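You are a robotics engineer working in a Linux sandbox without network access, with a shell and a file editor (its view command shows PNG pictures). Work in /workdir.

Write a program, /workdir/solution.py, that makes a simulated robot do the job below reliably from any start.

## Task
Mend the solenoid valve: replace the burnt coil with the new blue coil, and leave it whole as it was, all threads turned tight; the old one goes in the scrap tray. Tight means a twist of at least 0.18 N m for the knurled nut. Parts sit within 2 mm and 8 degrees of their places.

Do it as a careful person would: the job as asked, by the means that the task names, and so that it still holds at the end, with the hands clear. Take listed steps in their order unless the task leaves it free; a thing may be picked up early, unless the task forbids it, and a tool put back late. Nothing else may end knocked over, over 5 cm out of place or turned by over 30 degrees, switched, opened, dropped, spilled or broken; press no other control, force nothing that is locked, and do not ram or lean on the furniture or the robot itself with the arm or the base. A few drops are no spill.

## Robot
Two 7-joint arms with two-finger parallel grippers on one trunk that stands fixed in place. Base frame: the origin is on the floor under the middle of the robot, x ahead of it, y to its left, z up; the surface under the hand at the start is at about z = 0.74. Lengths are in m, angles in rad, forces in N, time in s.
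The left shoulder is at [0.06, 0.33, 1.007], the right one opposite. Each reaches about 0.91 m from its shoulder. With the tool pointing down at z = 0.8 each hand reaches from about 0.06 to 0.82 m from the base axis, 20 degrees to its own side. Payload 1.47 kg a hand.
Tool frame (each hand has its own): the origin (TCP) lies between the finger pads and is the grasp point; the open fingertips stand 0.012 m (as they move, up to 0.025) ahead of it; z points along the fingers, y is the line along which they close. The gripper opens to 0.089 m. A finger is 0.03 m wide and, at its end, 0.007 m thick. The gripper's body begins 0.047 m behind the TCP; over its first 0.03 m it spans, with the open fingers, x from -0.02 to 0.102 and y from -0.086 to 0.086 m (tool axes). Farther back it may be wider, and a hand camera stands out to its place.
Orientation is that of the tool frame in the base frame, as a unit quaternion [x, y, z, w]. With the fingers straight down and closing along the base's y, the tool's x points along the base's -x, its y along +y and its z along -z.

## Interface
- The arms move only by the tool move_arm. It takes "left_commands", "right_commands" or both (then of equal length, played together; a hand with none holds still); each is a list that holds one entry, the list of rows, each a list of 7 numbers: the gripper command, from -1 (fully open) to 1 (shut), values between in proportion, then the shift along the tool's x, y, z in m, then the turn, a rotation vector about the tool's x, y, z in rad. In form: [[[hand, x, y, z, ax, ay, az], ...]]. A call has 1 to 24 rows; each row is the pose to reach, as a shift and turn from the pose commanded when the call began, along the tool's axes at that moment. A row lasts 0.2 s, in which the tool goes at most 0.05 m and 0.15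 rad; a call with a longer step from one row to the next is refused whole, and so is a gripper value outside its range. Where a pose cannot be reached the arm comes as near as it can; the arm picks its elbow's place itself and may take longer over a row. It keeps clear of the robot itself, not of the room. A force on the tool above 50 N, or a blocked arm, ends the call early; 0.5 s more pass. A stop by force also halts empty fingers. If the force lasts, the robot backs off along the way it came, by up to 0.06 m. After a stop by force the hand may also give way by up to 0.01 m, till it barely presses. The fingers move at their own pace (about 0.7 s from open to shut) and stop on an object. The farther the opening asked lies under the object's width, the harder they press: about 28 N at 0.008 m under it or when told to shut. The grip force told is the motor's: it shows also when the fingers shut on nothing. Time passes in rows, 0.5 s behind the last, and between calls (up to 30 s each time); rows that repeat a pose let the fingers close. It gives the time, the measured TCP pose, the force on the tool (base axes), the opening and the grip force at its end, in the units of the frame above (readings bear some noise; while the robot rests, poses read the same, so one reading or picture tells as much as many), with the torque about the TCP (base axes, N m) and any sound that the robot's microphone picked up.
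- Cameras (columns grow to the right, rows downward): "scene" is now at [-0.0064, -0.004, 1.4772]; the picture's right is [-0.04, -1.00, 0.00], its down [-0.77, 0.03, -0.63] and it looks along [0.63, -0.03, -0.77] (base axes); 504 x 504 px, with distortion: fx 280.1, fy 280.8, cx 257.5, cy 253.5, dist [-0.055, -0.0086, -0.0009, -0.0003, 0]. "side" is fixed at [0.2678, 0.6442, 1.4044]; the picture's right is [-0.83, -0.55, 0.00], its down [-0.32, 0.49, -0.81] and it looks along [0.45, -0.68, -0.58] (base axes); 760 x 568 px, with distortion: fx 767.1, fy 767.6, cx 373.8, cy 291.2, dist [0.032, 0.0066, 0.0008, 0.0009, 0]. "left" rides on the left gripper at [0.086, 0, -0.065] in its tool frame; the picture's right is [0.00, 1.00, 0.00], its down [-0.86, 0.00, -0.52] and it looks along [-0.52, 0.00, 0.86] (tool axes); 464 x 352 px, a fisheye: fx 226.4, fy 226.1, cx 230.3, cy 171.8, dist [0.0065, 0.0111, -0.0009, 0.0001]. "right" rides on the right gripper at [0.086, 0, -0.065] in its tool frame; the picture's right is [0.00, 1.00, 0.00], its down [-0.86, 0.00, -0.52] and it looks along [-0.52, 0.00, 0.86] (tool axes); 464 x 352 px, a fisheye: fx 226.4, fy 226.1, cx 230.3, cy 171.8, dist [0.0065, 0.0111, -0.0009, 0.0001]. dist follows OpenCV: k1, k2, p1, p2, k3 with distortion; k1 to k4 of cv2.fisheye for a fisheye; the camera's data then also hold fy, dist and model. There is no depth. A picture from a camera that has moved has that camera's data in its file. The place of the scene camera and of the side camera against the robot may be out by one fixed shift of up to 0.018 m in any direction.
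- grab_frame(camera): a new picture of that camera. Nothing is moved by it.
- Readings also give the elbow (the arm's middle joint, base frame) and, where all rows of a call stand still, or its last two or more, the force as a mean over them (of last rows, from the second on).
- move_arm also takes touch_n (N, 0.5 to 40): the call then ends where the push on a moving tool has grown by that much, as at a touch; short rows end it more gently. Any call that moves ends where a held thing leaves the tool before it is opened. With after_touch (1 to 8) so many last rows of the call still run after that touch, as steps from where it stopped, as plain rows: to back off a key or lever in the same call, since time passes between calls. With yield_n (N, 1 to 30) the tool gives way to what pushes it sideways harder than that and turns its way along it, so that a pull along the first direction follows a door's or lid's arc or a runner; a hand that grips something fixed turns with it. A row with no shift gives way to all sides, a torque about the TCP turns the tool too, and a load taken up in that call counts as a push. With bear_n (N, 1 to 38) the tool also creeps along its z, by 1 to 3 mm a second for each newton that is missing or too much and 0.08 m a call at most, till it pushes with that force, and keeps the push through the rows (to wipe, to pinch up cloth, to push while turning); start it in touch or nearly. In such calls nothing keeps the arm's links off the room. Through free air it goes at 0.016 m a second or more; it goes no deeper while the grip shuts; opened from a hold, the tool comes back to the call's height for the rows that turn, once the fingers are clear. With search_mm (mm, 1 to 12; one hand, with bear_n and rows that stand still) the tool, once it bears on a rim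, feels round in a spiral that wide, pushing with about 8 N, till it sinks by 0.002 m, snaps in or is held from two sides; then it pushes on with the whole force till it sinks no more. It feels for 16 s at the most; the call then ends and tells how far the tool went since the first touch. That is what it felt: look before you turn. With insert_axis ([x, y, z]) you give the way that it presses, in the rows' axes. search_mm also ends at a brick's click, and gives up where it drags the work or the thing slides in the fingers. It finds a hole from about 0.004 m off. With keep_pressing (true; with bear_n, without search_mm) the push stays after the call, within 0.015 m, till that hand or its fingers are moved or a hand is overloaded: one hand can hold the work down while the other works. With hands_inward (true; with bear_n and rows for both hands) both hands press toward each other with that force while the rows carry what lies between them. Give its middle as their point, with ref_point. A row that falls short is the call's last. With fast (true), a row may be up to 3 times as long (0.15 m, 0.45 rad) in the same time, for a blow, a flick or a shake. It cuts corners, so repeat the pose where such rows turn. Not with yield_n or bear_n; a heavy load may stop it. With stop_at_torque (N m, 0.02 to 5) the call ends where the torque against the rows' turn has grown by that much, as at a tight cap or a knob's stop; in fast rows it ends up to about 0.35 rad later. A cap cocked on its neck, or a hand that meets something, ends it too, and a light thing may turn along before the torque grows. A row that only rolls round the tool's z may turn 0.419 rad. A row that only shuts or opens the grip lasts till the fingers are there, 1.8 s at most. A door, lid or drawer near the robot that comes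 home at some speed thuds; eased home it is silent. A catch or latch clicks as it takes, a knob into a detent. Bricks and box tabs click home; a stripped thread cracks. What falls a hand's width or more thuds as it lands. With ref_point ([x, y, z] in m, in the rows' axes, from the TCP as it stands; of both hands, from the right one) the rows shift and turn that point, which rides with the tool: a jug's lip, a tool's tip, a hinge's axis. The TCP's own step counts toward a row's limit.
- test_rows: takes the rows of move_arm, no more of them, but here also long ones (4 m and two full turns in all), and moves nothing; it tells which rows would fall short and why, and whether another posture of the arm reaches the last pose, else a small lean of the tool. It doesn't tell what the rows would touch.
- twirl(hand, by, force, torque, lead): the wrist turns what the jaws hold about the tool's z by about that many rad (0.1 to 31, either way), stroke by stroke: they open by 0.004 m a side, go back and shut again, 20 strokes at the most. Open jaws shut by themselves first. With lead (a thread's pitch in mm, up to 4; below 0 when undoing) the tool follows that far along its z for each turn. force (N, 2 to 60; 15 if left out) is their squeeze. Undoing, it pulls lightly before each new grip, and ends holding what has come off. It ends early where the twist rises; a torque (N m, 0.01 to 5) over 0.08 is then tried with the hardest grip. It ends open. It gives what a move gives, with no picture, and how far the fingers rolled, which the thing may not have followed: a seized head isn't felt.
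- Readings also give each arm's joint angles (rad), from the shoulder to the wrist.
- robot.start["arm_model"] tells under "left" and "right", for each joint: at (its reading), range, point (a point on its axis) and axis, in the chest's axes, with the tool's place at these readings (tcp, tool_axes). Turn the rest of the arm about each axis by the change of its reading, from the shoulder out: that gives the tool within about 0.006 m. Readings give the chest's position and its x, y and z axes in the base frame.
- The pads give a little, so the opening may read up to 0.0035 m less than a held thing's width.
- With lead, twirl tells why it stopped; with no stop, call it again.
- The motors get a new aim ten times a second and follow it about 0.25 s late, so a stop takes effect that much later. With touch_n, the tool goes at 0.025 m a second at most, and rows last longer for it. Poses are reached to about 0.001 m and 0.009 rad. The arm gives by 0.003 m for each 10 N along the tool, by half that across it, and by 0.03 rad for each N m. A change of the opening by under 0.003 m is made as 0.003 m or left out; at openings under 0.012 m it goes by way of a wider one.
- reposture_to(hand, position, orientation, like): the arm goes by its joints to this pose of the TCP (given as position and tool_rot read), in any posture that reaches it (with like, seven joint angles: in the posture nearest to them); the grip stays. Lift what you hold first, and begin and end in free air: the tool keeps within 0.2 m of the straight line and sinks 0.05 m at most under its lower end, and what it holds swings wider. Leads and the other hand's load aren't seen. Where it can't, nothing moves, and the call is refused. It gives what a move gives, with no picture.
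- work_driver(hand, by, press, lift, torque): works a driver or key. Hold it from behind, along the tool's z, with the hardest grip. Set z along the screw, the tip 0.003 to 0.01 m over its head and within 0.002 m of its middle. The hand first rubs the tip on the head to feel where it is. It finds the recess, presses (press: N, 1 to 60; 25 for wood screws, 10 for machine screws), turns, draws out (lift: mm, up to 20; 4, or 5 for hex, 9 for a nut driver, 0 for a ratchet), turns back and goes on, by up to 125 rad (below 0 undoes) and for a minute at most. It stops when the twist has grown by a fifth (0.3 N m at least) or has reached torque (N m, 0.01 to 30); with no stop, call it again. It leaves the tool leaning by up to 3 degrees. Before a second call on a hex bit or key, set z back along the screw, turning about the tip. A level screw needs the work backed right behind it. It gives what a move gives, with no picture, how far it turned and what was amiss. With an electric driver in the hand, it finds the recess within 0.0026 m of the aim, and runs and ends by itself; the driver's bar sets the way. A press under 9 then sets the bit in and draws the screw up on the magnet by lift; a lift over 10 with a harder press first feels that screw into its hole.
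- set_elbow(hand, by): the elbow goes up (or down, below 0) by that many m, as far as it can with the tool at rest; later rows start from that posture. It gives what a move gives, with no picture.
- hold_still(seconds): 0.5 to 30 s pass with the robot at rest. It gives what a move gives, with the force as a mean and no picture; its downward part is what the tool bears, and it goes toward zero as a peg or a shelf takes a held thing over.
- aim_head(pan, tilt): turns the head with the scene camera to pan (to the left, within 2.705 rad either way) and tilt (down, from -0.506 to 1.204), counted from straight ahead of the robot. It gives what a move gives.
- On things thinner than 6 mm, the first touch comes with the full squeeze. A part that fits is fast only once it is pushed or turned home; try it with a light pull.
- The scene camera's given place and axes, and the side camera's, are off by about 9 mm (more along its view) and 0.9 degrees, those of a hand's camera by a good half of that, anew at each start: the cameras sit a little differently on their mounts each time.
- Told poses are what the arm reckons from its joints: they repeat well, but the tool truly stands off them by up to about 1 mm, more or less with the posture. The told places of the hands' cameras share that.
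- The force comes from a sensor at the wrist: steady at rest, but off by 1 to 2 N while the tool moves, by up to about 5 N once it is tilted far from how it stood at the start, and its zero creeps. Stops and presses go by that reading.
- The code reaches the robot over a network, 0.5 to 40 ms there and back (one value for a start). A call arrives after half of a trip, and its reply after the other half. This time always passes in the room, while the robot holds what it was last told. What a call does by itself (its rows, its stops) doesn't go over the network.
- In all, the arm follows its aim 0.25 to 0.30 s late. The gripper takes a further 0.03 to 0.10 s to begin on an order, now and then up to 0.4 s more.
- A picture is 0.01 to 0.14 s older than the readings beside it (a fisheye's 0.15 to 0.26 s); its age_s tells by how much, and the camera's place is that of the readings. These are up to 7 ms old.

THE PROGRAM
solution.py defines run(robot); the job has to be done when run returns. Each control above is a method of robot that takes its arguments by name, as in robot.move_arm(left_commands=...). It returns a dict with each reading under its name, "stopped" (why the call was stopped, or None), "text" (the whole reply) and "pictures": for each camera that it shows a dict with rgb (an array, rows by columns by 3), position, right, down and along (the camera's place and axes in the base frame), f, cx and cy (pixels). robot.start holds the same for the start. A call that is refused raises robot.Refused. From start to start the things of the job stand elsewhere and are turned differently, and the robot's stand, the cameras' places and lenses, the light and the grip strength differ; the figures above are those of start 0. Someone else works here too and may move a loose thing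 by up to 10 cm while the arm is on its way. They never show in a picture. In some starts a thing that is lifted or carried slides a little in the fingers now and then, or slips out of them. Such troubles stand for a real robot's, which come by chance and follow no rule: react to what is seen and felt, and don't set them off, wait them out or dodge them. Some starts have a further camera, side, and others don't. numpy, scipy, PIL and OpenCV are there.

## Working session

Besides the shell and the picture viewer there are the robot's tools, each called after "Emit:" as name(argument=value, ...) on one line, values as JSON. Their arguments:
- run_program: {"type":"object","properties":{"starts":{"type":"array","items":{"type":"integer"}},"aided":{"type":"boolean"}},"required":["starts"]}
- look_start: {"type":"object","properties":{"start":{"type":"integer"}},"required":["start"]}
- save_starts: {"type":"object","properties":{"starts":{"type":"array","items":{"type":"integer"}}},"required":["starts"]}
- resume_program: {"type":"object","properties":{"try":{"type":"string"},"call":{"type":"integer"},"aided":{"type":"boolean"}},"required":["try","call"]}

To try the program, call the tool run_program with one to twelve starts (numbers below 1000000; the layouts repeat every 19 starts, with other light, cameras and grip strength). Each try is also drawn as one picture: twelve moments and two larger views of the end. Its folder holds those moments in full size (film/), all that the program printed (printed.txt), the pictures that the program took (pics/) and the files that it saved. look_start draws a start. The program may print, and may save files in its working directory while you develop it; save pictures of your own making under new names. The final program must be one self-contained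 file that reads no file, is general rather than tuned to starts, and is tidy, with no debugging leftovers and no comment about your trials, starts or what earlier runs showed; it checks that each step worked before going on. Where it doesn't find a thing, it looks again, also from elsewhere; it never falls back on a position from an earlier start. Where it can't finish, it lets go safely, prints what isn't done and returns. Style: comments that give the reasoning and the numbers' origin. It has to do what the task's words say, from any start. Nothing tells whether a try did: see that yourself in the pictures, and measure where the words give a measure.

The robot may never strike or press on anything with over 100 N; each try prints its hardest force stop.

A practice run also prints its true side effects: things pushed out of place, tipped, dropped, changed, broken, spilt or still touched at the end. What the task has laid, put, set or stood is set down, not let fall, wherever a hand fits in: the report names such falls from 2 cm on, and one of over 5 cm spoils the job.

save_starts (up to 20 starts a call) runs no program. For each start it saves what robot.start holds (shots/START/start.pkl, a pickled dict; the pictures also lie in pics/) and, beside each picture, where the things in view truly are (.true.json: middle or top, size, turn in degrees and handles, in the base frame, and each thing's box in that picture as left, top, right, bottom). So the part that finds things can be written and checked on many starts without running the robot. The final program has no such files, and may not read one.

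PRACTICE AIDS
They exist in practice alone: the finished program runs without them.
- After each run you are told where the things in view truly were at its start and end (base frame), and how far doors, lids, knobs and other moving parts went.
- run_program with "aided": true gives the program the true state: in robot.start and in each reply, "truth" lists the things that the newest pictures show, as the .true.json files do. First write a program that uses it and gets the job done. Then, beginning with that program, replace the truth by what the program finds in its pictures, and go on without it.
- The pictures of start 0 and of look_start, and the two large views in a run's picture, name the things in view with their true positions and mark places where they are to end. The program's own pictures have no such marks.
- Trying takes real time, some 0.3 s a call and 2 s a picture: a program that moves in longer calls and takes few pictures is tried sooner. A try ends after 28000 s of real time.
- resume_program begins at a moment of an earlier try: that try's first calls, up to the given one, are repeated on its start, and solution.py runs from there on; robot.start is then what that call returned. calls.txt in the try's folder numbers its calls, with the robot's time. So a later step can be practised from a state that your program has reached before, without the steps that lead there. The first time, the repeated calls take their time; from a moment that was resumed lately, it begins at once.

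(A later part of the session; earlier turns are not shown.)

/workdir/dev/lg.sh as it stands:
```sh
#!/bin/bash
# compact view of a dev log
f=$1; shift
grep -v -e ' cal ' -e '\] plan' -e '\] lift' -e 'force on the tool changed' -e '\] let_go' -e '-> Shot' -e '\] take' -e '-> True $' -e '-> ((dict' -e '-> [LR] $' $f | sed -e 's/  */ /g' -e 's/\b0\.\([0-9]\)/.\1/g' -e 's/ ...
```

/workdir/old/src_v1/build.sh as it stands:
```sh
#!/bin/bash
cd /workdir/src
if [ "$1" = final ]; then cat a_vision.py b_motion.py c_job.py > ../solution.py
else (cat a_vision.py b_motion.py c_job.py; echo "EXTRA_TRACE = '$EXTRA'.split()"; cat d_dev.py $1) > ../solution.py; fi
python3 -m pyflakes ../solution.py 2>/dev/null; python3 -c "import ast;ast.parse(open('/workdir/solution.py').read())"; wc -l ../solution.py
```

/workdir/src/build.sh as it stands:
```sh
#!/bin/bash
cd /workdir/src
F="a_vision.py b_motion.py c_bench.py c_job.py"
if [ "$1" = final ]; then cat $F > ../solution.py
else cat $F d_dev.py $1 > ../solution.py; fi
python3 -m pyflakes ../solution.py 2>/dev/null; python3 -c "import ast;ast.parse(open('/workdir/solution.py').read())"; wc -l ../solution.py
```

```bash
cd /workdir; src/build.sh final; W=210 dev/lg.sh runs/032_start4/dev.txt | grep -v "^m " | head -230
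```

```text
1439 ../solution.py

STEP 0 at call 0
[0 t0] survey
[4 t6] overview
[5 t6] learn_camera L [.6275 .14 .848 .6275 .215 .848 ]
[29 t37] feel_height L
[35 t45] rise -.0400 3 -> True [.6271 .2008 .8726] F [-.6 -.2 .9] q2 -.099 -> .7396363756653549
[38 t49] learn_camera R [.6267 .1292 0. .627 .2012 0. ]
[64 t85] map_valve L (Shot Shot Shot Shot Shot Shot) -> (array([1., 0.]), np.float64(3.136669306924937), [('left', array([.6267, .1292, .627 , .2012])), ('right', array([.6261, .1288, .6254, .2006]))])
STEP 1 at call 64
[64 t85] find_tray
[64 t85] overview
STEP 2 at call 67
[67 t89] find_new_coil
[67 t89] overview
[68 t89] locate new coil L
STEP 3 at call 71
[71 t93] remove_nut nut
[71 t93] reach_for nut (L 1.5659 .0000 [0. 0. .0278] .0280 .0340)
[80 t104] rise -.0226 3 -> False [.6267 .129 .8587] F [-.1 0. .1] q2 .122
ATTACH nut [ 0. 0. 27.8] yaw -0 w .028 f 28.1
[198 t267] rise .0150 12 -> False [.6264 .1289 .8853] F [-.4 -.4 -.9] q2 -.007
[199 t268] put_aside L
[199 t268] set_down L [.46 .21 .7396] 2.2556 .0000
DROP nut row 2 of 10 [.5791 .1523 .8924]
!! Mishap the nut was dropped for practice
[200 t270] back_off
[201 t271] rise .0400 8 -> False [.5432 .1694 .9095] F [-.7 -.3 -.4] q2 -.005
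[202 t273] recover nut
[202 t273] search nut
[214 t290] blobs nut (Shot Shot Shot Shot) [.5433 .1696 .7396] -> () 
[226 t306] blobs nut (Shot Shot Shot Shot) [.62 .1 .7396] -> () 
[240 t326] blobs nut (Shot Shot Shot Shot) [ .62 -.2 .7396] -> () 
[252 t342] blobs nut (Shot Shot Shot Shot) [ .42 -.15 .7396] -> () 
[266 t363] blobs nut (Shot Shot Shot Shot) [.42 .15 .7396] -> () 
[278 t379] blobs nut (Shot Shot Shot Shot) [.58 .38 .7396] -> ([.5364 .3922 .7523]) 
pose brass pic 290 [.5364 .3922 .7523] -> .92 [.5355 .392 .736 ] up [0. 0. 1.] 1.2s
[290 t395] shift nut
[290 t395] reach_for nut (L 1.5708 1.2217 [-.0006 0. .0204] .0280 .0440)
[297 t412] rise -.0246 3 -> False [.5352 .4109 .7634] F [ 2.1 -.8 -2. ] q2 .794
ATTACH nut [-.8 -.4 19.8] yaw 42 w .0284 f 27.7
[303 t420] rise .0150 12 -> False [.5358 .411 .7791] F [ 2.2 -1. -2.9] q2 .81
[304 t421] put_aside L [.45 0. 0. ] -.5236
[304 t421] set_down L [.43 .04 .7396] .9063 -.5236
[308 t432] rise .0427 8 -> False [.4165 .0261 .8129] F [ .2 -.4 -.5] q2 .724
[311 t440] search nut
[323 t456] blobs nut (Shot Shot Shot Shot) [.4247 .034 .7396] -> ([.4285 .0471 .7562]) 
pose brass pic 335 [.4285 .0471 .7562] -> .88 [.4229 .0402 .7534] up [.5891 .8081 0. ] 1.1s -> FOUND nut [.4229 .0402 .7534] yaw 144 lean 90 ERR [-4.1 -6.8 7.4] dyaw -176 TRUE [.427, .047, .754] tilt 90
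[335 t471] shift nut
[335 t471] reach_for nut (L .9408 1.0472 [ .005 -0. .0324] .0280 .0440)
[341 t482] rise -.0363 3 -> False [.4415 .0643 .7651] F [ 2.3 -1.3 -.4] q2 .684
ATTACH nut [ 4.8 -0. 32.1] yaw 144 w .0276 f 28.4
[347 t491] rise .0150 12 -> False [.4402 .0644 .7801] F [ 2.8 -1.2 -1.1] q2 .696
[348 t492] put_aside L [.45 0. 0. ] -.5236
[348 t492] set_down L [.43 .04 .7396] .9063 -.5236
[351 t500] rise .0294 8 -> False [.4224 .0312 .8002] F [ .4 -.6 -.5] q2 .445
[354 t507] search nut
[366 t524] blobs nut (Shot Shot Shot Shot) [.4295 .0404 .7396] -> ([.4302 .0428 .7535]) 
pose brass pic 378 [.4302 .0428 .7535] -> .91 [.4295 .0412 .7393] up [0. 0. 1.] 1.2s
[378 t541] remove_nut nut
STEP 4 at call 378
[380 t546] remove_nut nut
[380 t546] reach_for nut (L 1.5659 .0000 [0. 0. .0278] .0280 .0340)
[389 t558] rise -.0226 3 -> False [.6271 .2014 .8578] F [ .5 -.2 -.4] q2 .124
ATTACH nut [ 0. 0. 27.8] yaw 0 w .028 f 28.3
[503 t715] rise .0150 12 -> False [.6267 .2017 .8854] F [ .3 0. -1.5] q2 .04
[504 t716] put_aside L
[504 t716] set_down L [.46 .21 .7396] 2.2556 .0000
[507 t722] rise .0277 8 -> False [.4601 .21 .7937] F [ .1 -.1 -.8] q2 .077
STEP 5 at call 508
[508 t724] remove bridge -> (L 3.1367 .0000 [0. 0. .033] .0140 .0260) 
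[508 t724] fetch bridge (L) None -> (L 3.1367 .0000 [0. 0. .033] .0140 .0260) 
[508 t724] reach_for bridge (L 3.1367 .0000 [0. 0. .033] .0140 .0260)
[514 t732] rise -.0249 3 -> False [.6268 .1646 .8588] F [ .1 .1 -.2] q2 .016
ATTACH bridge [ .2 .7 33.3] yaw 90 w .014 f 27.9
[520 t740] rise .0210 12 -> False [.6265 .1655 .8806] F [ .2 -.1 -1.4] q2 .016 -> (L 3.1416 .0000 [0. 0. .033] .0140 .0260) 
[521 t741] put_aside L
[521 t741] set_down L [.46 .33 .7396] 3.4246 .0000
DROP bridge row 8 of 11 [.4805 .31 .8229]
STOP 522 stopped in row 7 (left hand): the held thing left the tool; the commanded pose is now the measured one [.5376, .2536, .8446]
!! Mishap the left arm did not get where it was sent
[522 t743] back_off
[523 t744] rise .0400 8 -> False [.5374 .2543 .8854] F [ .1 -.1 -.7] q2 -.04
[524 t746] remove bridge
STEP 6 at call 524
[524 t746] remove seal ring
[524 t746] fetch seal ring (L) None
[524 t746] shift seal ring
[524 t746] reach_for seal ring (L 1.5708 .0000 [0. 0. .0263] .0280 .0440)
[528 t755] rise -.0152 3 -> False [.6272 .1292 .845 ] F [ .1 -.4 -.3] q2 .204
ATTACH seal ring [-0. -.1 26.2] yaw 180 w .0276 f 18.0
[531 t758] rise .0260 12 -> False [.6269 .1295 .8738] F [ .2 .1 -.9] q2 .211
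[532 t760] put_aside L [.45 0. 0. ] .0000
[532 t760] set_down L [ .41 -.03 .7396] 1.4764 .0000
DROP seal ring row 3 of 12 [.5544 .0761 .8924]
TEXT 533 heard: thud
!! Mishap the seal ring was dropped for practice
[533 t762] back_off
[534 t763] rise .0400 8 -> False [.5305 .0586 .8834] F [ .2 .1 -.7] q2 .286
[535 t765] recover seal ring
[535 t765] search seal ring
[547 t781] blobs seal ring (Shot Shot Shot Shot) [.5304 .0585 .7396] -> ([.5713 .0855 .7484]) 
pose green pic 559 [.5713 .0855 .7484] -> .83 [.5718 .0863 .7458] up [ 0. -0. -1.] .7s -> FOUND seal ring [.5718 .0863 .7408] yaw 34 lean 0 ERR [-.2 -.7 1.3] dyaw 125 TRUE [.572, .087, .742] tilt 0
[559 t797] remove seal ring
STEP 7 at call 559
[561 t802] scrap -> (L 1.3090 .0000 [0. 0. .048] .0390 .0510) 
[561 t802] fetch burnt coil (L R) [ .5465 -.0492 .7436] -> (L 1.3090 .0000 [0. 0. .048] .0390 .0510) 
[561 t802] reach_for burnt coil (L 1.3090 .0000 [0. 0. .048] .0390 .0510)
[567 t812] rise -.0265 3 -> False [.6263 .1294 .8282] F [ .3 .1 -.3] q2 .176
ATTACH burnt coil [-0. -.5 48.5] yaw 180 w .0372 f 27.6
[573 t820] rise .0680 12 -> False [.627 .1295 .8957] F [ .1 0. -2.2] q2 .19 -> (L 1.3098 .0000 [0. 0. .048] .0390 .0510) 
[574 t823] set_down L [ .5465 -.0492 .7436] .7854
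DROP burnt coil row 4 of 10 [.587 .0395 .8879]
TEXT 575 heard: thud
!! Mishap the burnt coil was dropped for practice
[575 t825] back_off
[576 t826] rise .0400 8 -> False [.5701 .0015 .8914] F [ .1 0. -.5] q2 .312
[577 t828] recover burnt coil
[577 t828] search burnt coil
[589 t844] blobs burnt coil (Shot Shot Shot Shot) [.5707 .0008 .7396] -> () 
[601 t860] blobs burnt coil (Shot Shot Shot Shot) [.62 .1 .7396] -> () 
[615 t879] blobs burnt coil (Shot Shot Shot Shot) [ .62 -.2 .7396] -> ([ .7676 -.0563 .7605]) 
pose brown pic 627 [ .7676 -.0563 .7605] -> .87 [ .7579 -.0621 .7554] up [.6785 .7346 0. ] 1.2s -> FOUND burnt coil [ .7579 -.0621 .7554] yaw -43 lean 90 ERR [-15.8 -6.2 19.4] dyaw -92 TRUE [.778, -.051, .757] 
[627 t896] shift burnt coil
[627 t896] reach_for burnt coil (R 3.9667 .3491 [-.0391 0. .0044] .0390 .0550)
[633 t907] rise -.0376 3 -> True [ .7815 -.0358 .7995] F [.1 .5 .2] q2 .161
!! Mishap the burnt coil could not be reached by the fingers
[634 t909] back_off
[635 t910] rise .0400 8 -> False [ .7817 -.0358 .8405] F [.3 .4 .5] q2 .161
[636 t912] recover burnt coil
[636 t912] search burnt coil
[648 t931] blobs burnt coil (Shot Shot Shot Shot) [ .7579 -.0621 .7396] -> ([ .7727 -.0497 .7636]) 
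pose brown pic 660 [ .7727 -.0497 .7636] -> .84 [ .7579 -.0613 .7551] up [.6784 .7347 0. ] 1.1s -> FOUND burnt coil [ .7579 -.0613 .7551] yaw -43 lean 90 ERR [-15.8 -5.4 19.1] dyaw -92 TRUE [.778, -.051, .757] 
[660 t948] shift burnt coil
[660 t948] reach_for burnt coil (R 3.9668 .3491 [-.0391 0. .0044] .0390 .0550)
[666 t960] rise -.0376 3 -> True [ .782 -.0357 .794 ] F [.3 .2 .8] q2 .202
!! Mishap the burnt coil could not be reached by the fingers
[667 t961] back_off
[668 t962] rise .0400 8 -> False [ .7819 -.0357 .8335] F [.3 .4 .7] q2 .204
[669 t964] recover burnt coil
[669 t964] search burnt coil
[681 t982] blobs burnt coil (Shot Shot Shot Shot) [ .7579 -.0613 .7396] -> ([ .7727 -.0496 .7638]) 
pose brown pic 693 [ .7727 -.0496 .7638] -> .85 [ .7578 -.0612 .7559] up [.6955 .7185 0. ] 1.2s -> FOUND burnt coil [ .7578 -.0612 .7559] yaw -44 lean 90 ERR [-16. -5.3 19.9] dyaw -93 TRUE [.778, -.051, .757] t
[693 t999] shift burnt coil
[693 t999] reach_for burnt coil (R 3.9433 .3491 [-.0391 0. .0044] .0390 .0550)
[699 t1010] rise -.0376 3 -> True [ .7819 -.0352 .7887] F [.5 .3 .8] q2 .211
!! Mishap the burnt coil could not be reached by the fingers
[700 t1012] back_off
[701 t1013] rise .0400 8 -> False [ .7818 -.0356 .8299] F [.4 .5 .8] q2 .213
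[702 t1016] recover burnt coil
[702 t1016] search burnt coil
[714 t1034] blobs burnt coil (Shot Shot Shot Shot) [ .7578 -.0612 .7396] -> ([ .7726 -.0496 .7637]) 
pose brown pic 726 [ .7726 -.0496 .7637] -> .86 [ .7579 -.0612 .7552] up [.6904 .7235 0. ] 1.2s -> FOUND burnt coil [ .7579 -.0612 .7552] yaw -44 lean 90 ERR [-15.8 -5.3 19.2] dyaw -93 TRUE [.778, -.051, .757] 
[726 t1050] shift burnt coil
[726 t1050] reach_for burnt coil (R 3.9504 .3491 [-.0391 0. .0044] .0390 .0550)
[732 t1062] rise -.0376 3 -> True [ .7822 -.0361 .7844] F [.4 .6 1. ] q2 .225
!! Mishap the burnt coil could not be reached by the fingers
[733 t1064] back_off
[734 t1065] rise .0400 8 -> False [ .7818 -.0362 .824 ] F [.2 .4 .4] q2 .22
[735 t1067] recover burnt coil
[735 t1067] search burnt coil
[747 t1085] blobs burnt coil (Shot Shot Shot Shot) [ .7579 -.0612 .7396] -> ([ .7723 -.0497 .7636]) 
pose brown pic 759 [ .7723 -.0497 .7636] -> .86 [ .7582 -.0615 .755 ] up [.6812 .7321 0. ] 1.2s -> FOUND burnt coil [ .7582 -.0615 .755 ] yaw -43 lean 90 ERR [-15.5 -5.6 19. ] dyaw -92 TRUE [.778, -.051, .757] 
[759 t1101] shift burnt coil
[759 t1101] reach_for burnt coil (R 3.9630 .3491 [-.0391 0. .0044] .0390 .0550)
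[765 t1112] rise -.0376 3 -> True [ .7826 -.0354 .7795] F [.1 .2 .5] q2 .23
!! Mishap the burnt coil could not be reached by the fingers
[766 t1114] back_off
[767 t1116] rise .0400 8 -> False [ .782 -.0357 .8209] F [.4 .3 1. ] q2 .232
[768 t1118] recover burnt coil
[768 t1118] search burnt coil
[780 t1136] blobs burnt coil (Shot Shot Shot Shot) [ .7582 -.0615 .7396] -> ([ .7722 -.0503 .7639]) 
pose brown pic 792 [ .7722 -.0503 .7639] -> .86 [ .7579 -.0616 .7548] up [.6779 .7351 0. ] 1.2s -> FOUND burnt coil [ .7579 -.0616 .7548] yaw -43 lean 90 ERR [-15.8 -5.7 18.8] dyaw -92 TRUE [.778, -.051, .757] 
[792 t1152] shift burnt coil
[792 t1152] reach_for burnt coil (R 3.9674 .3491 [-.0391 0. .0044] .0390 .0550)
[798 t1164] rise -.0376 3 -> True [ .7812 -.0363 .7722] F [.4 .3 1.2] q2 .236
ATTACH burnt coil [-39.7 .1 4.8] yaw -43 w .0376 f 27.6
[804 t1173] rise .0150 12 -> False [ .7818 -.0355 .7879] F [ .5 .4 -.8] q2 .243
[805 t1174] put_aside R [.45 0. 0. ] 1.3963
[805 t1174] set_down R [ .39 -.04 .7396] 5.4334 1.3963
[809 t1185] rise .0400 8 -> False [ .3936 -.0464 .8268] F [-.2 0. .2] q2 .578
[812 t1194] search burnt coil
[824 t1211] blobs burnt coil (Shot Shot Shot Shot) [ .3956 -.0482 .7396] -> ([ .4001 -.0472 .7634]) 
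pose brown pic 836 [ .4001 -.0472 .7634] -> .77 [ .3978 -.0517 .7365] up [0. 0. 1.] 1.2s -> FOUND burnt coil [ .3978 -.0517 .7365] yaw 59 lean 0 ERR [-.5 -1.3 -3.5] dyaw 4 TRUE [.402, -.045, .761] tilt 0
[836 t1227] scrap
[836 t1227] fetch burnt coil (L R) [ .5465 -.0492 .7436]
[836 t1227] locate burnt coil L
[841 t1237] reach_for burnt coil (L .7854 .0000 [0. 0. .048] .0390 .0510)
[849 t1246] rise -.0265 3 -> False [ .3968 -.0508 .7872] F [-.2 -.1 0. ] q2 .407
ATTACH burnt coil [ .6 .1 49. ] yaw 55 w .038 f 28.3
HELD burnt coil [ .6 .1 49. ] TRUE [-1. .1 48.7] dyaw -1 tilt 0
ATTACH burnt coil [-.2 -.6 49. ] yaw 55 w .038 f 27.8
[857 t1254] rise .0150 12 -> False [ .3974 -.0509 .8038] F [-.3 0. -2. ] q2 .421 -> (L .7859 .0000 [0. 0. .048] .0390 .0510) 
[858 t1256] set_down L [ .5465 -.0492 .7436] .7854
[861 t1261] rise .0315 8 -> False [ .5446 -.0501 .8239] F [-.1 -.2 -.5] q2 .363
[862 t1263] find_tray L
STEP 8 at call 865
[865 t1266] install new coil
[865 t1266] fetch new coil (L) [.6267 .1292 .7796] 3.1367
[865 t1266] locate new coil L
[868 t1270] reach_for new coil (L 2.8798 .0000 [0. 0. .048] .0390 .0510)
[877 t1281] rise -.0265 3 -> False [.7245 .1691 .7883] F [-.3 -.3 -.1] q2 -.04
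ATTACH new coil [-.5 -.6 47.6] yaw 65 w .0376 f 27.6
HELD new coil [-.5 -.6 47.6] TRUE [-1.1 .1 46.9] dyaw 2 tilt 0
ATTACH new coil [ .1 -0. 47.6] yaw 65 w .0376 f 27.6
[885 t1290] rise .0150 12 -> False [.7253 .1692 .8026] F [-.4 -.1 -2.1] q2 -.044 -> (L 2.8787 .0000 [0. 0. .048] .0390 .0510) 
[886 t1292] fit L [.6267 .1292 .7796] 4.8826
HELD new coil [ .1 -0. 47.6] TRUE [-.7 -1. 47.5] dyaw 2 tilt 0
[893 t1303] rise -.0699 5 -> True [.6265 .1296 .8322] F [ 1.4 2.1 -4.5] q2 -.377
PRESS 895 [.6271, .1297, .8272] [-2.1, .5, 6.7]
[896 t1311] rise .0329 8 -> False [.6259 .1317 .8554] F [-.2 -.1 -.6] q2 -.382
[898 t1314] check_seat L new coil
STEP 9 at call 900
[900 t1314] install seal ring
[900 t1314] fetch seal ring (L) [.6267 .1292 .8216] 3.1367
[900 t1314] locate seal ring L
[904 t1322] shift seal ring
[904 t1322] reach_for seal ring (R .0000 .0000 [-.005 0. .0263] .0280 .0440)
[915 t1339] rise -.0152 3 -> True [.5662 .0865 .7636] F [.8 .9 1.7] q2 .328
ATTACH seal ring [-5.1 -0. 24.7] yaw 34 w .0276 f 17.7
HELD seal ring [-5.1 -0. 24.7] TRUE [-5.6 .3 24.6] dyaw 125 tilt 0
ATTACH seal ring [-4.2 -.4 24.7] yaw 34 w .0276 f 18.2
[922 t1346] rise .0150 12 -> False [.5653 .0855 .7787] F [.6 .7 .9] q2 .34
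[923 t1347] put_aside R [.45 0. 0. ] .0000
[923 t1347] set_down R [ .41 -.03 .7396] 5.4210 .0000
DROP seal ring row 0 of 10 [.5664 .0858 .8093]
!! Mishap the seal ring was dropped for practice
[924 t1348] back_off
[925 t1350] rise .0400 8 -> False [.5423 .0694 .8772] F [.5 .7 .8] q2 .379
[926 t1352] recover seal ring
```

Emit:
run_program(starts=[1007,1008])

```text
start 1007: the program ran to its end; ended at 1132 s after 802 calls; force stops 0; side effects: none; picture: runs/033_start1007/film.png
truly, at the start (base frame, m): grey coil middle [0.62, 0.151, 0.801], turned -90.0 degrees; blue coil middle [0.716, 0.081, 0.761], turned 28.0 degrees; clamp bridge middle [0.627, 0.115, 0.838], turned -90.0 degrees; knurled nut middle [0.627, 0.151, 0.84], turned -90.0 degrees; knurled nut middle [0.627, 0.079, 0.84], turned -90.0 degrees; burnt coil middle [0.62, 0.079, 0.801], turned -90.0 degrees; scrap tray inside top [0.61, -0.075, 0.744], turned -111.0 degrees; scrap tray middle [0.61, -0.075, 0.755], turned -111.0 degrees; ribbed parts board middle [0.627, 0.345, 0.75], turned -90.0 degrees
truly, at the end (base frame, m): grey coil middle [0.62, 0.151, 0.801], turned -90.0 degrees; blue coil middle [0.621, 0.079, 0.801], turned -91.0 degrees; clamp bridge middle [0.627, 0.115, 0.838], turned -90.0 degrees; knurled nut middle [0.627, 0.151, 0.84], turned 39.0 degrees; knurled nut middle [0.627, 0.079, 0.84], turned 43.0 degrees; burnt coil middle [0.611, -0.071, 0.765], turned -90.0 degrees; scrap tray inside top [0.61, -0.075, 0.744], turned -111.0 degrees; ribbed parts board middle [0.627, 0.345, 0.75], turned -90.0 degrees; scrap tray middle [0.61, -0.075, 0.755], turned -111.0 degrees
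The valve is mended.

start 1008: the program ran to its end; ended at 1231 s after 857 calls; force stops 0; side effects: none; picture: runs/033_start1008/film.png
truly, at the start (base frame, m): grey coil middle [0.62, 0.201, 0.801], turned -90.0 degrees; blue coil middle [0.687, 0.003, 0.761], turned -109.0 degrees; clamp bridge middle [0.627, 0.165, 0.838], turned -90.0 degrees; knurled nut middle [0.627, 0.201, 0.84], turned -90.0 degrees; knurled nut middle [0.627, 0.129, 0.84], turned -90.0 degrees; burnt coil middle [0.62, 0.129, 0.801], turned -90.0 degrees; scrap tray inside top [0.561, -0.16, 0.744], turned -83.0 degrees; scrap tray middle [0.561, -0.16, 0.755], turned -83.0 degrees; ribbed parts board middle [0.627, 0.395, 0.75], turned -90.0 degrees
truly, at the end (base frame, m): grey coil middle [0.62, 0.201, 0.801], turned -90.0 degrees; blue coil middle [0.62, 0.129, 0.801], turned -89.0 degrees; clamp bridge middle [0.627, 0.165, 0.838], turned -90.0 degrees; knurled nut middle [0.627, 0.201, 0.84], turned -53.0 degrees; knurled nut middle [0.627, 0.129, 0.84], turned -31.0 degrees; burnt coil middle [0.556, -0.156, 0.765], turned -120.0 degrees; scrap tray inside top [0.561, -0.16, 0.744], turned -83.0 degrees; ribbed parts board middle [0.627, 0.395, 0.75], turned -90.0 degrees; scrap tray middle [0.561, -0.16, 0.755], turned -83.0 degrees
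The valve is mended.
```

```bash
cd /workdir; W=210 dev/lg.sh runs/032_start4/dev.txt | grep -v "^m " | sed -n '231,330p'; ls runs/032_start4 runs/032_start4/film; cat runs/032_start4/printed.txt | sort | uniq -c
```

```text
[926 t1352] search seal ring
[940 t1371] blobs seal ring (Shot Shot Shot Shot) [.5478 .0688 .7396] -> ([.5705 .0806 .7481]) 
pose green pic 952 [.5705 .0806 .7481] -> .87 [.5706 .0809 .7404] up [0. 0. 1.] .8s -> FOUND seal ring [.5706 .0809 .7404] yaw 28 lean 0 ERR [ .6 -.1 .9] dyaw 120 TRUE [.57, .081, .742] tilt 0
[952 t1387] install seal ring
[952 t1387] fetch seal ring (L) [.6267 .1292 .8216] 3.1367
[952 t1387] locate seal ring L
[955 t1390] shift seal ring
[955 t1390] reach_for seal ring (L .5236 .0000 [0. 0. .0263] .0280 .0440)
[964 t1401] rise -.0152 3 -> False [.5709 .0801 .7636] F [-.1 -.1 .1] q2 .4
ATTACH seal ring [-0. .5 26.3] yaw 28 w .0272 f 17.5
HELD seal ring [-0. .5 26.3] TRUE [-.8 .4 25.6] dyaw 120 tilt 0
ATTACH seal ring [ .2 -.3 26.3] yaw 28 w .0272 f 18.0
[972 t1409] rise .0150 12 -> False [.5706 .0806 .7808] F [-.4 -.2 -.2] q2 .417
[973 t1410] put_aside L [.45 0. 0. ] .0000
[973 t1410] set_down L [ .41 -.03 .7396] .7716 .0000
DROP seal ring row 4 of 9 [.4788 .0174 .8159]
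!! Mishap the seal ring was dropped for practice
[974 t1412] back_off
[975 t1413] rise .0400 8 -> False [ .4322 -.014 .8563] F [-.3 .2 -.2] q2 .534
[978 t1418] recover seal ring
[978 t1418] search seal ring
[990 t1435] blobs seal ring (Shot Shot Shot Shot) [ .4329 -.0143 .7396] -> ([.4959 .0336 .7496]) 
pose green pic 1004 [.4959 .0336 .7496] -> .79 [.5002 .032 .7461] up [ 0. -0. -1.] .7s -> FOUND seal ring [.5002 .032 .7411] yaw 19 lean 0 ERR [.2 0. 1.6] dyaw 107 TRUE [.5, .032, .742] tilt 0
[1004 t1458] install seal ring
[1004 t1458] fetch seal ring (L) [.6267 .1292 .8216] 3.1367
[1004 t1458] locate seal ring L
[1008 t1467] shift seal ring
[1008 t1467] reach_for seal ring (R 5.2360 .0000 [-.01 0. .0263] .0280 .0440)
[1019 t1483] rise -.0152 3 -> True [.4945 .0402 .7639] F [.4 .8 1.5] q2 .286
ATTACH seal ring [-10.1 1.1 24.6] yaw 19 w .0272 f 17.6
HELD seal ring [-10.1 1.1 24.6] TRUE [-9.6 .7 24.7] dyaw 107 tilt 0
ATTACH seal ring [-9. .5 24.6] yaw 19 w .0272 f 17.9
[1027 t1492] rise .0150 12 -> False [.4937 .0401 .7797] F [.4 .6 .9] q2 .291
[1028 t1493] put_aside R [.45 0. 0. ] .0000
[1028 t1493] set_down R [ .41 -.03 .7396] 5.2379 .0000
[1030 t1496] rise .0300 8 -> False [ .4044 -.0222 .811 ] F [.3 .8 .9] q2 .374 -> False 
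[1031 t1498] set_down R [.47 .1 .7396] 5.3473 .0000
DROP seal ring row 3 of 7 [.4405 .0554 .8144]
!! Mishap the seal ring was dropped for practice
[1032 t1500] back_off
[1033 t1501] rise .0400 8 -> False [.4637 .1065 .8545] F [.4 .8 .8] q2 .382
[1034 t1503] recover seal ring
[1034 t1503] search seal ring
[1048 t1524] blobs seal ring (Shot Shot Shot Shot) [.47 .1 .7396] -> ([.4425 .0248 .7486]) 
pose green pic 1060 [.4425 .0248 .7486] -> .94 [.442 .0235 .7407] up [0. 0. 1.] .7s -> FOUND seal ring [.442 .0235 .7407] yaw 0 lean 0 ERR [ 0. -.5 1.2] dyaw 85 TRUE [.442, .024, .742] tilt 0
[1060 t1540] install seal ring
[1060 t1540] fetch seal ring (L) [.6267 .1292 .8216] 3.1367
[1060 t1540] locate seal ring L
[1063 t1543] shift seal ring
[1063 t1543] reach_for seal ring (R 5.2360 .0000 [0. 0. .0263] .0280 .0440)
[1074 t1560] rise -.0152 3 -> True [.4422 .0222 .7636] F [.3 .6 1.3] q2 .328
ATTACH seal ring [ .7 .4 24.9] yaw 0 w .0272 f 18.2
HELD seal ring [ .7 .4 24.9] TRUE [ 1.3 .7 24.6] dyaw 84 tilt 0
ATTACH seal ring [ 1.1 -.4 24.9] yaw 0 w .0272 f 17.8
[1082 t1569] rise .0150 12 -> False [.4415 .0224 .7794] F [.3 .6 1. ] q2 .34
[1083 t1570] put_aside R [.45 0. 0. ] .0000
[1083 t1570] set_down R [.47 .1 .7396] 5.3429 .0000
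DROP seal ring row 3 of 5 [.4709 .0994 .8145]
!! Mishap the seal ring was dropped for practice
[1084 t1572] back_off
[1085 t1573] rise .0400 8 -> False [.4718 .0992 .8438] F [.1 .7 1. ] q2 .386
[1086 t1575] recover seal ring
[1086 t1575] search seal ring
[1100 t1594] blobs seal ring (Shot Shot Shot Shot) [.47 .1 .7396] -> ([.4676 .0884 .7483]) 
pose green pic 1112 [.4676 .0884 .7483] -> .95 [.4672 .088 .7459] up [ 0. -0. -1.] .7s -> FOUND seal ring [.4672 .088 .7409] yaw 30 lean 0 ERR [.2 0. 1.4] dyaw 98 TRUE [.467, .088, .742] tilt 0
[1112 t1610] install seal ring
[1112 t1610] fetch seal ring (L) [.6267 .1292 .8216] 3.1367
[1112 t1610] locate seal ring L
[1115 t1613] shift seal ring
[1115 t1613] reach_for seal ring (L 1.0472 .0000 [0. 0. .0263] .0280 .0440)
[1124 t1624] rise -.0152 3 -> True [.4665 .0869 .7637] F [-.4 -.5 1.3] q2 .461
ATTACH seal ring [ .4 -0. 24.7] yaw 30 w .0272 f 18.1
HELD seal ring [ .4 -0. 24.7] TRUE [-.1 .6 24.3] dyaw 98 tilt 0
ATTACH seal ring [ 1.4 0. 24.7] yaw 30 w .0272 f 17.9
[1132 t1633] rise .0150 12 -> False [.4676 .0884 .7792] F [-.4 -.3 .2] q2 .48
[1133 t1634] put_aside L [.45 0. 0. ] .0000
[1133 t1634] set_down L [.47 .1 .7396] 1.2410 .0000
[1136 t1640] rise .0199 8 -> False [.4695 .1015 .7851] F [-.5 -.1 .4] q2 .466
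[1139 t1644] locate seal ring L
[1142 t1649] shift seal ring
[1142 t1649] reach_for seal ring (L 1.0472 .0000 [0. 0. .0263] .0280 .0440)
[1151 t1661] rise -.0152 3 -> True [.4711 .0998 .7635] F [-.7 .1 1.1] q2 .243
ATTACH seal ring [ 1. .1 24.7] yaw 41 w .0276 f 18.5
HELD seal ring [ 1. .1 24.7] TRUE [ .6 0. 24.1] dyaw 99 tilt 0
ATTACH seal ring [ 1.6 -.1 24.7] yaw 41 w .0276 f 17.7
[1159 t1669] rise .0150 12 -> False [.4713 .1008 .7797] F [-.3 .1 .2] q2 .262
[1160 t1670] put_aside L [.45 0. 0. ] .0000
[1160 t1670] set_down L [.47 .1 .7396] 1.2400 .0000
DROP seal ring row 0 of 4 [.4713 .1016 .8144]
!! Mishap the seal ring was dropped for practice
[1161 t1671] back_off
[1162 t1672] rise .0400 8 -> False [.4701 .1008 .8548] F [-.3 0. .3] q2 .276
[1163 t1674] recover seal ring
[1163 t1674] search seal ring
[1175 t1690] blobs seal ring (Shot Shot Shot Shot) [.47 .1 .7396] -> ([.4706 .1011 .748 ]) 
pose green pic 1187 [.4706 .1011 .748 ] -> .94 [.4698 .101 .7458] up [ 0. -0. -1.] .8s -> FOUND seal ring [.4698 .101 .7408] yaw 5 lean 0 ERR [-.2 0. 1.3] dyaw 62 TRUE [.47, .101, .742] tilt 0
[1187 t1706] install seal ring
[1187 t1706] fetch seal ring (L) [.6267 .1292 .8216] 3.1367
[1187 t1706] locate seal ring L
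[1190 t1709] shift seal ring
runs/032_start4:
calls.txt
dev.txt
film
film.png
pics
poses.pkl
printed.txt
shots.pkl
solution.py
state_378.pkl
state_508.pkl
state_524.pkl
state_559.pkl
state_64.pkl
state_67.pkl
state_71.pkl
state_865.pkl
state_900.pkl
torque.txt

runs/032_start4/film:
00_0s.png
01_44s.png
02_108s.png
03_170s.png
04_265s.png
05_507s.png
06_626s.png
07_859s.png
08_1058s.png
09_1301s.png
10_1779s.png
11_1935s.png
      1 Stopped, because the seal ring is out of reach. Not done: fit the seal ring; fit the bridge; screw on the first nut; screw on the second nut; tighten the first nut; tighten the second nut.
      5 Trying again: the burnt coil could not be reached by the fingers.
      1 Trying again: the burnt coil was dropped for practice.
      1 Trying again: the left arm did not get where it was sent.
      1 Trying again: the nut was dropped for practice.
      7 Trying again: the seal ring was dropped for practice.
```

View /workdir/runs/032_start4/film.png

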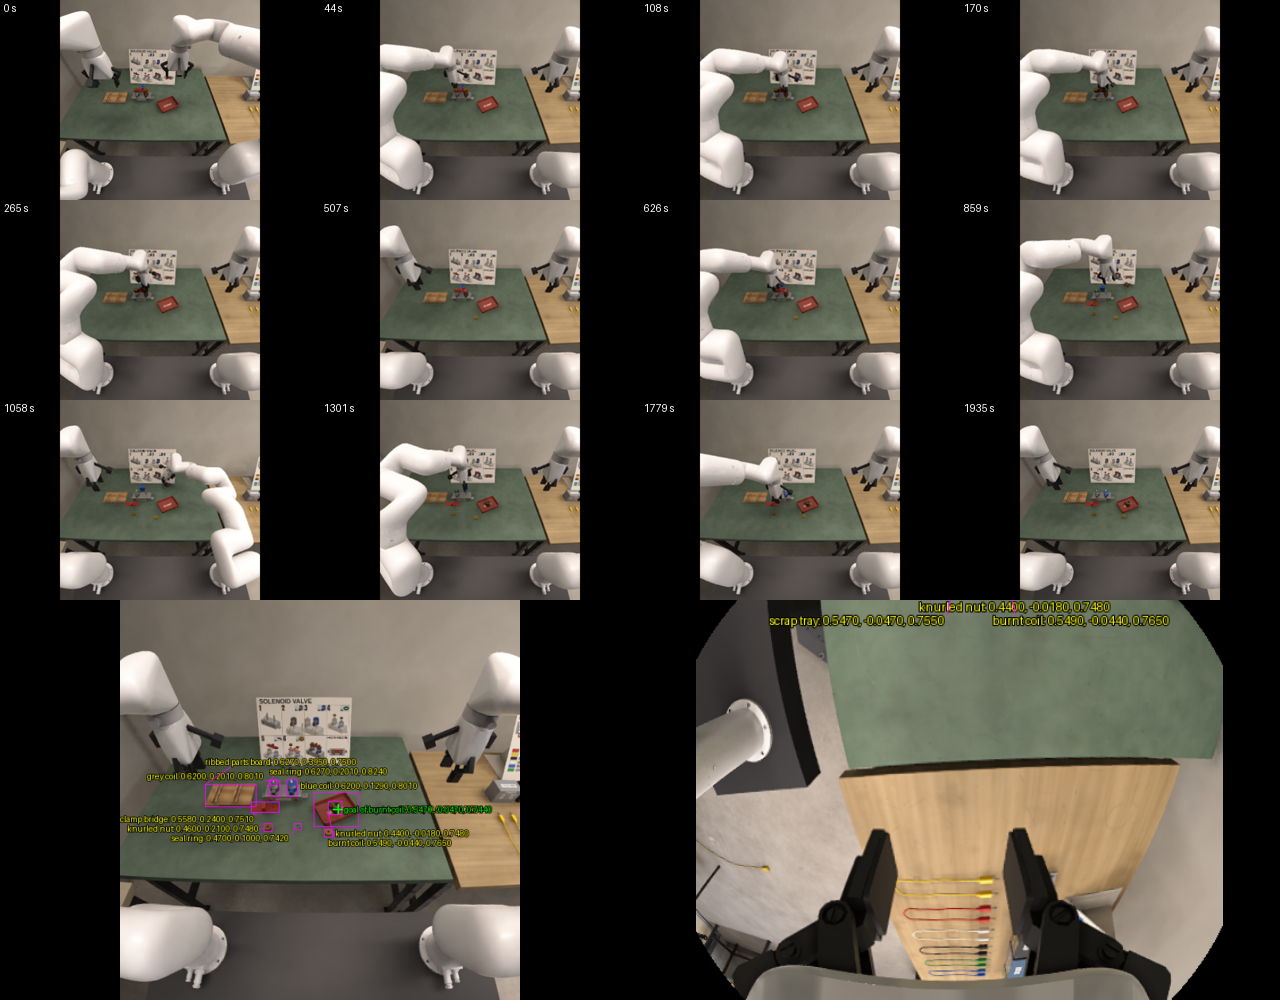

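```bash
cd /workdir; for s in 0 1 3 5 6; do echo == $s; W=200 dev/lg.sh runs/032_start$s/dev.txt | grep -v "^m " | grep -B4 "could not be reached" | grep -v -e "^--" -e '!!' -e '\] shift' -e blobs | cut -c1-200; done | head -150
```

```text
== 0
pose blue pic 451 [.7393 .1292 .7652] -> .85 [.7249 .1406 .7577] up [ .8902 -.4555 0. ] 1.1s -> FOUND new coil [.7249 .1406 .7577] yaw -117 lean 90 ERR [-10.3 12.7 21.7] dyaw -90 TRUE [.741, .125, .75
[451 t607] reach_for new coil (L 2.6687 .1745 [-.0405 0. .0096] .0390 .0550)
[457 t618] rise -.0371 3 -> True [.7594 .123 .8038] F [ .5 1. -.5] q2 .021
pose blue pic 484 [.7404 .1299 .7656] -> .85 [.7255 .141 .7588] up [ .8734 -.487 0. ] 1.1s -> FOUND new coil [.7255 .141 .7588] yaw -119 lean 90 ERR [-9.8 13. 22.8] dyaw -92 TRUE [.741, .125, .757] ti
[484 t654] reach_for new coil (L 2.6329 .1745 [-.0405 -0. .0096] .0390 .0550)
[490 t666] rise -.0371 3 -> True [.7595 .1228 .8031] F [ .5 .8 -.5] q2 .093
pose blue pic 517 [.7404 .13 .7657] -> .86 [.7258 .1409 .7583] up [ .8768 -.4808 0. ] 1.1s -> FOUND new coil [.7258 .1409 .7583] yaw -119 lean 90 ERR [-9.5 13. 22.3] dyaw -92 TRUE [.741, .125, .757] t
[517 t704] reach_for new coil (L 2.6400 .1745 [-.0405 0. .0096] .0390 .0550)
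[523 t715] rise -.0371 3 -> True [.7602 .1227 .803 ] F [ .5 .9 -.3] q2 .113
pose blue pic 550 [.7403 .1299 .7654] -> .85 [.7254 .1409 .7584] up [ .8732 -.4875 0. ] 1.2s -> FOUND new coil [.7254 .1409 .7584] yaw -119 lean 90 ERR [-9.8 12.9 22.4] dyaw -92 TRUE [.741, .125, .757
[550 t753] reach_for new coil (L 2.6324 .1745 [-.0405 0. .0096] .0390 .0550)
[556 t764] rise -.0371 3 -> True [.7581 .1226 .7977] F [ .1 .7 -.1] q2 .124
pose blue pic 583 [.7405 .13 .7655] -> .86 [.7258 .1411 .7584] up [ .8697 -.4936 0. ] 1.2s -> FOUND new coil [.7258 .1411 .7584] yaw -120 lean 90 ERR [-9.4 13.1 22.4] dyaw -93 TRUE [.741, .125, .757] 
[583 t803] reach_for new coil (L 2.6253 .1745 [-.0405 -0. .0096] .0390 .0550)
[589 t814] rise -.0371 3 -> True [.7598 .1212 .7969] F [ 0. 1.2 -.3] q2 .126
pose blue pic 616 [.7405 .1299 .7657] -> .86 [.7255 .1411 .7579] up [ .8775 -.4795 0. ] 1.2s -> FOUND new coil [.7255 .1411 .7579] yaw -119 lean 90 ERR [-9.7 13.1 21.9] dyaw -92 TRUE [.741, .125, .757
[616 t852] reach_for new coil (L 2.6415 .1745 [-.0405 -0. .0096] .0390 .0550)
[622 t864] rise -.0371 3 -> True [.7586 .123 .7915] F [ .7 .9 -.1] q2 .134
pose blue pic 649 [.7406 .13 .7656] -> .86 [.7259 .1412 .758 ] up [ .8768 -.4809 0. ] 1.1s -> FOUND new coil [.7259 .1412 .758 ] yaw -119 lean 90 ERR [-9.3 13.3 22. ] dyaw -92 TRUE [.741, .125, .757] 
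[649 t903] reach_for new coil (L 2.6399 .1745 [-.0405 0. .0096] .0390 .0550)
[655 t914] rise -.0371 3 -> True [.7586 .1232 .7886] F [ .6 .8 -.5] q2 .134
pose blue pic 682 [.7406 .1299 .7656] -> .86 [.7256 .1418 .7578] up [ .8692 -.4945 0. ] 1.1s -> FOUND new coil [.7256 .1418 .7578] yaw -120 lean 90 ERR [-9.6 13.8 21.8] dyaw -93 TRUE [.741, .125, .757
[682 t953] reach_for new coil (L 2.6243 .1745 [-.0405 -0. .0096] .0390 .0550)
[688 t964] rise -.0371 3 -> True [.7596 .1224 .7871] F [ .4 .9 -.4] q2 .136
pose blue pic 715 [.7405 .1299 .7655] -> .87 [.7258 .141 .7587] up [ .8708 -.4917 0. ] 1.2s -> FOUND new coil [.7258 .141 .7587] yaw -119 lean 90 ERR [-9.4 13.1 22.7] dyaw -92 TRUE [.741, .125, .757] 
[715 t1003] reach_for new coil (L 2.6276 .1745 [-.0405 0. .0096] .0390 .0550)
[721 t1014] rise -.0371 3 -> True [.7598 .1227 .7846] F [ .3 1.2 -.4] q2 .136
pose blue pic 748 [.7406 .1299 .7656] -> .87 [.7258 .1411 .7582] up [ .8775 -.4796 0. ] 1.3s -> FOUND new coil [.7258 .1411 .7582] yaw -119 lean 90 ERR [-9.5 13.2 22.2] dyaw -92 TRUE [.741, .125, .757
[748 t1054] reach_for new coil (L 2.6414 .1745 [-.0405 -0. .0096] .0390 .0550)
[754 t1065] rise -.0371 3 -> True [.7595 .1227 .7798] F [ .2 1.1 -.6] q2 .134
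pose brass pic 1152 [.4582 .0003 .7565] -> .89 [.4528 .0074 .754 ] up [ .5881 -.8088 0. ] 1.1s -> FOUND nut [.4528 .0074 .754 ] yaw 36 lean 90 ERR [-4.2 6.4 8. ] dyaw 176 TRUE [.457, .001, .754] tilt 
[1152 t1643] reach_for nut (R -.9421 1.0472 [ .005 -0. .0324] .0280 .0440)
[1160 t1659] rise -.0363 3 -> True [ .4708 -.0173 .7736] F [-1.6 -1.7 2.2] q2 .606
pose brass pic 1189 [.4583 0. .7566] -> .89 [.4527 .0076 .7541] up [ .5977 -.8018 0. ] 1.3s -> FOUND nut [.4527 .0076 .7541] yaw 37 lean 90 ERR [-4.3 6.6 8.1] dyaw 177 TRUE [.457, .001, .754] tilt 90
[1189 t1700] reach_for nut (R -.9302 1.0472 [ .005 -0. .0324] .0280 .0440)
[1197 t1717] rise -.0363 3 -> True [ .471 -.0179 .7735] F [-2.1 -1.7 2.4] q2 .614
pose brass pic 1226 [.4583 .0002 .7567] -> .89 [.453 .0074 .7544] up [ .5802 -.8145 0. ] 1.2s -> FOUND nut [.453 .0074 .7544] yaw 35 lean 90 ERR [-4. 6.4 8.4] dyaw 175 TRUE [.457, .001, .754] tilt 90
[1226 t1760] reach_for nut (R -.9518 1.0472 [ .005 -0. .0324] .0280 .0440)
[1234 t1777] rise -.0363 3 -> True [ .4706 -.0175 .7714] F [-2.5 -2. 3. ] q2 .627
pose brass pic 1263 [.458 .0004 .7568] -> .89 [.4521 .0072 .7543] up [ .6466 -.7628 0. ] 1.2s -> FOUND nut [.4521 .0072 .7543] yaw 40 lean 90 ERR [-4.9 6.2 8.3] dyaw -180 TRUE [.457, .001, .754] tilt 
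[1263 t1820] reach_for nut (R -.8676 1.0472 [ .005 -0. .0324] .0280 .0440)
[1271 t1836] rise -.0363 3 -> True [ .4713 -.0156 .7744] F [-1.8 -2. 2.7] q2 .609
pose brass pic 1300 [.4582 .0001 .7566] -> .89 [.4527 .0077 .7542] up [ .5892 -.808 0. ] 1.2s -> FOUND nut [.4527 .0077 .7542] yaw 36 lean 90 ERR [-4.3 6.7 8.2] dyaw 176 TRUE [.457, .001, .754] tilt 9
[1300 t1879] reach_for nut (R -.9407 1.0472 [ .005 -0. .0324] .0280 .0440)
[1308 t1894] rise -.0363 3 -> True [ .4705 -.0177 .772 ] F [-2.3 -1.7 2.5] q2 .613
pose brass pic 1337 [.4581 .0002 .7564] -> .89 [.4527 .0075 .7539] up [ .598 -.8015 0. ] 1.2s -> FOUND nut [.4527 .0075 .7539] yaw 37 lean 90 ERR [-4.3 6.5 7.9] dyaw 177 TRUE [.457, .001, .754] tilt 9
[1337 t1936] reach_for nut (R -.9298 1.0472 [ .005 -0. .0324] .0280 .0440)
[1345 t1951] rise -.0363 3 -> True [ .4712 -.0174 .7737] F [-1.6 -1.7 2. ] q2 .621
== 1
== 3
pose brass pic 222 [.4901 .0805 .7573] -> .89 [.4825 .0829 .7544] up [ .9519 -.3065 0. ] 1.2s -> FOUND nut [.4825 .0829 .7544] yaw 72 lean 90 ERR [-8.5 2.9 8.4] dyaw 6 TRUE [.491, .08, .754] tilt 90
[222 t300] reach_for nut (R -.3116 .1745 [ .0098 -0. .0215] .0280 .0440)
[230 t316] rise -.0297 3 -> True [.4951 .0789 .7795] F [ .3 -.3 1. ] q2 .405
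pose brass pic 259 [.4906 .0801 .758 ] -> .89 [.4824 .0831 .7546] up [ .9422 -.335 0. ] 1.1s -> FOUND nut [.4824 .0831 .7546] yaw 70 lean 90 ERR [-8.6 3.1 8.6] dyaw 4 TRUE [.491, .08, .754] tilt 90
[259 t356] reach_for nut (R -.3416 .1745 [ .0098 -0. .0215] .0280 .0440)
[267 t372] rise -.0297 3 -> True [.495 .078 .7791] F [ .4 -.5 1.2] q2 .401
pose brass pic 296 [.4906 .08 .7577] -> .89 [.4824 .083 .7549] up [ .9467 -.3221 0. ] 1.2s -> FOUND nut [.4824 .083 .7549] yaw 71 lean 90 ERR [-8.6 3. 8.9] dyaw 5 TRUE [.491, .08, .754] tilt 90
[296 t413] reach_for nut (R -.3279 .1745 [ .0098 -0. .0215] .0280 .0440)
[304 t429] rise -.0297 3 -> True [.4943 .0784 .7791] F [ .1 -.5 1.6] q2 .398
pose brass pic 333 [.4908 .0801 .7578] -> .89 [.4824 .083 .7545] up [ .947 -.3211 0. ] 1.2s -> FOUND nut [.4824 .083 .7545] yaw 71 lean 90 ERR [-8.6 3. 8.5] dyaw 5 TRUE [.491, .08, .754] tilt 90
[333 t470] reach_for nut (R -.3269 .1745 [ .0098 -0. .0215] .0280 .0440)
[341 t485] rise -.0297 3 -> True [.4945 .0796 .7787] F [-.1 -.4 1. ] q2 .4
pose brass pic 370 [.4908 .0804 .7576] -> .89 [.4821 .0828 .7543] up [ .9566 -.2916 0. ] 1.1s -> FOUND nut [.4821 .0828 .7543] yaw 73 lean 90 ERR [-8.9 2.8 8.3] dyaw 7 TRUE [.491, .08, .754] tilt 90
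[370 t525] reach_for nut (R -.2959 .1745 [.0098 0. .0215] .0280 .0440)
[378 t541] rise -.0297 3 -> True [.4952 .0793 .7793] F [-.3 -.3 1. ] q2 .401
pose brass pic 407 [.4905 .0799 .7574] -> .89 [.4822 .0829 .7547] up [ .9531 -.3027 0. ] 1.1s -> FOUND nut [.4822 .0829 .7547] yaw 72 lean 90 ERR [-8.8 2.9 8.7] dyaw 6 TRUE [.491, .08, .754] tilt 90
[407 t582] reach_for nut (R -.3075 .1745 [ .0098 -0. .0215] .0280 .0440)
[415 t598] rise -.0297 3 -> True [.4946 .0789 .7792] F [ .1 -.6 1.4] q2 .405
pose brown pic 763 [ .6638 -.072 .7655] -> .84 [ .6609 -.0871 .7569] up [.1448 .9895 0. ] 1.2s -> FOUND burnt coil [ .6609 -.0871 .7569] yaw -8 lean 90 ERR [ -8.4 -13.7 20.9] dyaw -92 TRUE [.67, -.067
[763 t1109] reach_for burnt coil (L 1.4255 .6981 [ .0237 -0. .0429] .0390 .0550)
[771 t1127] rise -.0382 3 -> True [ .6676 -.0416 .7788] F [ .8 .2 -.1] q2 .614
== 5
pose blue pic 681 [ .5067 -.2684 .765 ] -> .88 [ .5048 -.2892 .7589] up [.0982 .9952 0. ] 1.2s -> FOUND new coil [ .5048 -.2892 .7589] yaw 174 lean 90 ERR [ 4.5 -15.7 22.9] dyaw 90 TRUE [.501, -.267, 
[681 t967] reach_for new coil (R 1.4724 1.2217 [ .0106 -0. .0441] .0390 .0550)
[688 t984] rise -.0459 3 -> True [ .5093 -.245 .7707] F [ .2 -.4 0. ] q2 -.59
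pose blue pic 717 [ .5047 -.2703 .765 ] -> .88 [ .5053 -.2888 .7588] up [.0894 .996 0. ] 1.2s -> FOUND new coil [ .5053 -.2888 .7588] yaw 175 lean 90 ERR [ 5. -15.3 22.8] dyaw 91 TRUE [.501, -.267, .7
[717 t1030] reach_for new coil (R 1.4813 1.2217 [ .0106 -0. .0441] .0390 .0550)
[724 t1047] rise -.0459 3 -> True [ .5089 -.244 .7706] F [ .4 -.4 -.1] q2 -.077
== 6
```

```bash
cd /workdir; sed -n '628,636p' runs/032_start4/calls.txt | cut -c1-400; ls runs/032_start4/pics | sed -n '1,400p' | tr '\n' ' ' | cut -c1-1500
```

```text
628 901.3 s move_arm
629 902.5 s move_arm
630 903.7 s move_arm
631 904.8 s move_arm
632 906.0 s move_arm
633 907.2 s move_arm
634 908.6 s move_arm
635 909.6 s move_arm
636 911.8 s move_arm
000_left.json 000_left.png 000_right.json 000_right.png 000_scene.json 000_scene.png 000_side.json 000_side.png 006_scene.json 006_scene.png 009_left.json 009_left.png 013_left.json 013_left.png 016_left.json 016_left.png 020_left.json 020_left.png 024_left.json 024_left.png 027_left.json 027_left.png 031_left.json 031_left.png 034_left.json 034_left.png 052_right.json 052_right.png 055_right.json 055_right.png 059_right.json 059_right.png 063_right.json 063_right.png 066_right.json 066_right.png 070_right.json 070_right.png 074_right.json 074_right.png 077_right.json 077_right.png 081_scene.json 081_scene.png 082_scene.json 082_scene.png 085_left.json 085_left.png 090_left.json 090_left.png 1000_left.json 1000_left.png 1004_left.json 1004_left.png 1007_left.json 1007_left.png 1010_left.json 1010_left.png 1013_left.json 1013_left.png 1016_left.json 1016_left.png 1019_left.json 1019_left.png 1023_left.json 1023_left.png 1036_left.json 1036_left.png 1045_right.json 1045_right.png 1048_right.json 1048_right.png 1051_right.json 1051_right.png 1054_right.json 1054_right.png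 1060_left.json 1060_left.png 1063_left.json 1063_left.png 1066_left.json 1066_left.png 1069_left.json 1069_left.png 1073_left.json 1073_left.png 1079_right.json 1079_right.png 1092_right.json 1092_right.png 1104_left.json 1104_left.png 1107_left.json 1107_left.png 1110_left.json 1110_left.png 1114_left.json 1114_left.png 1117_left.json 1117_left.png 1120_left.json 1120_left.png 1123_left.json 1123_left.png 1126
```

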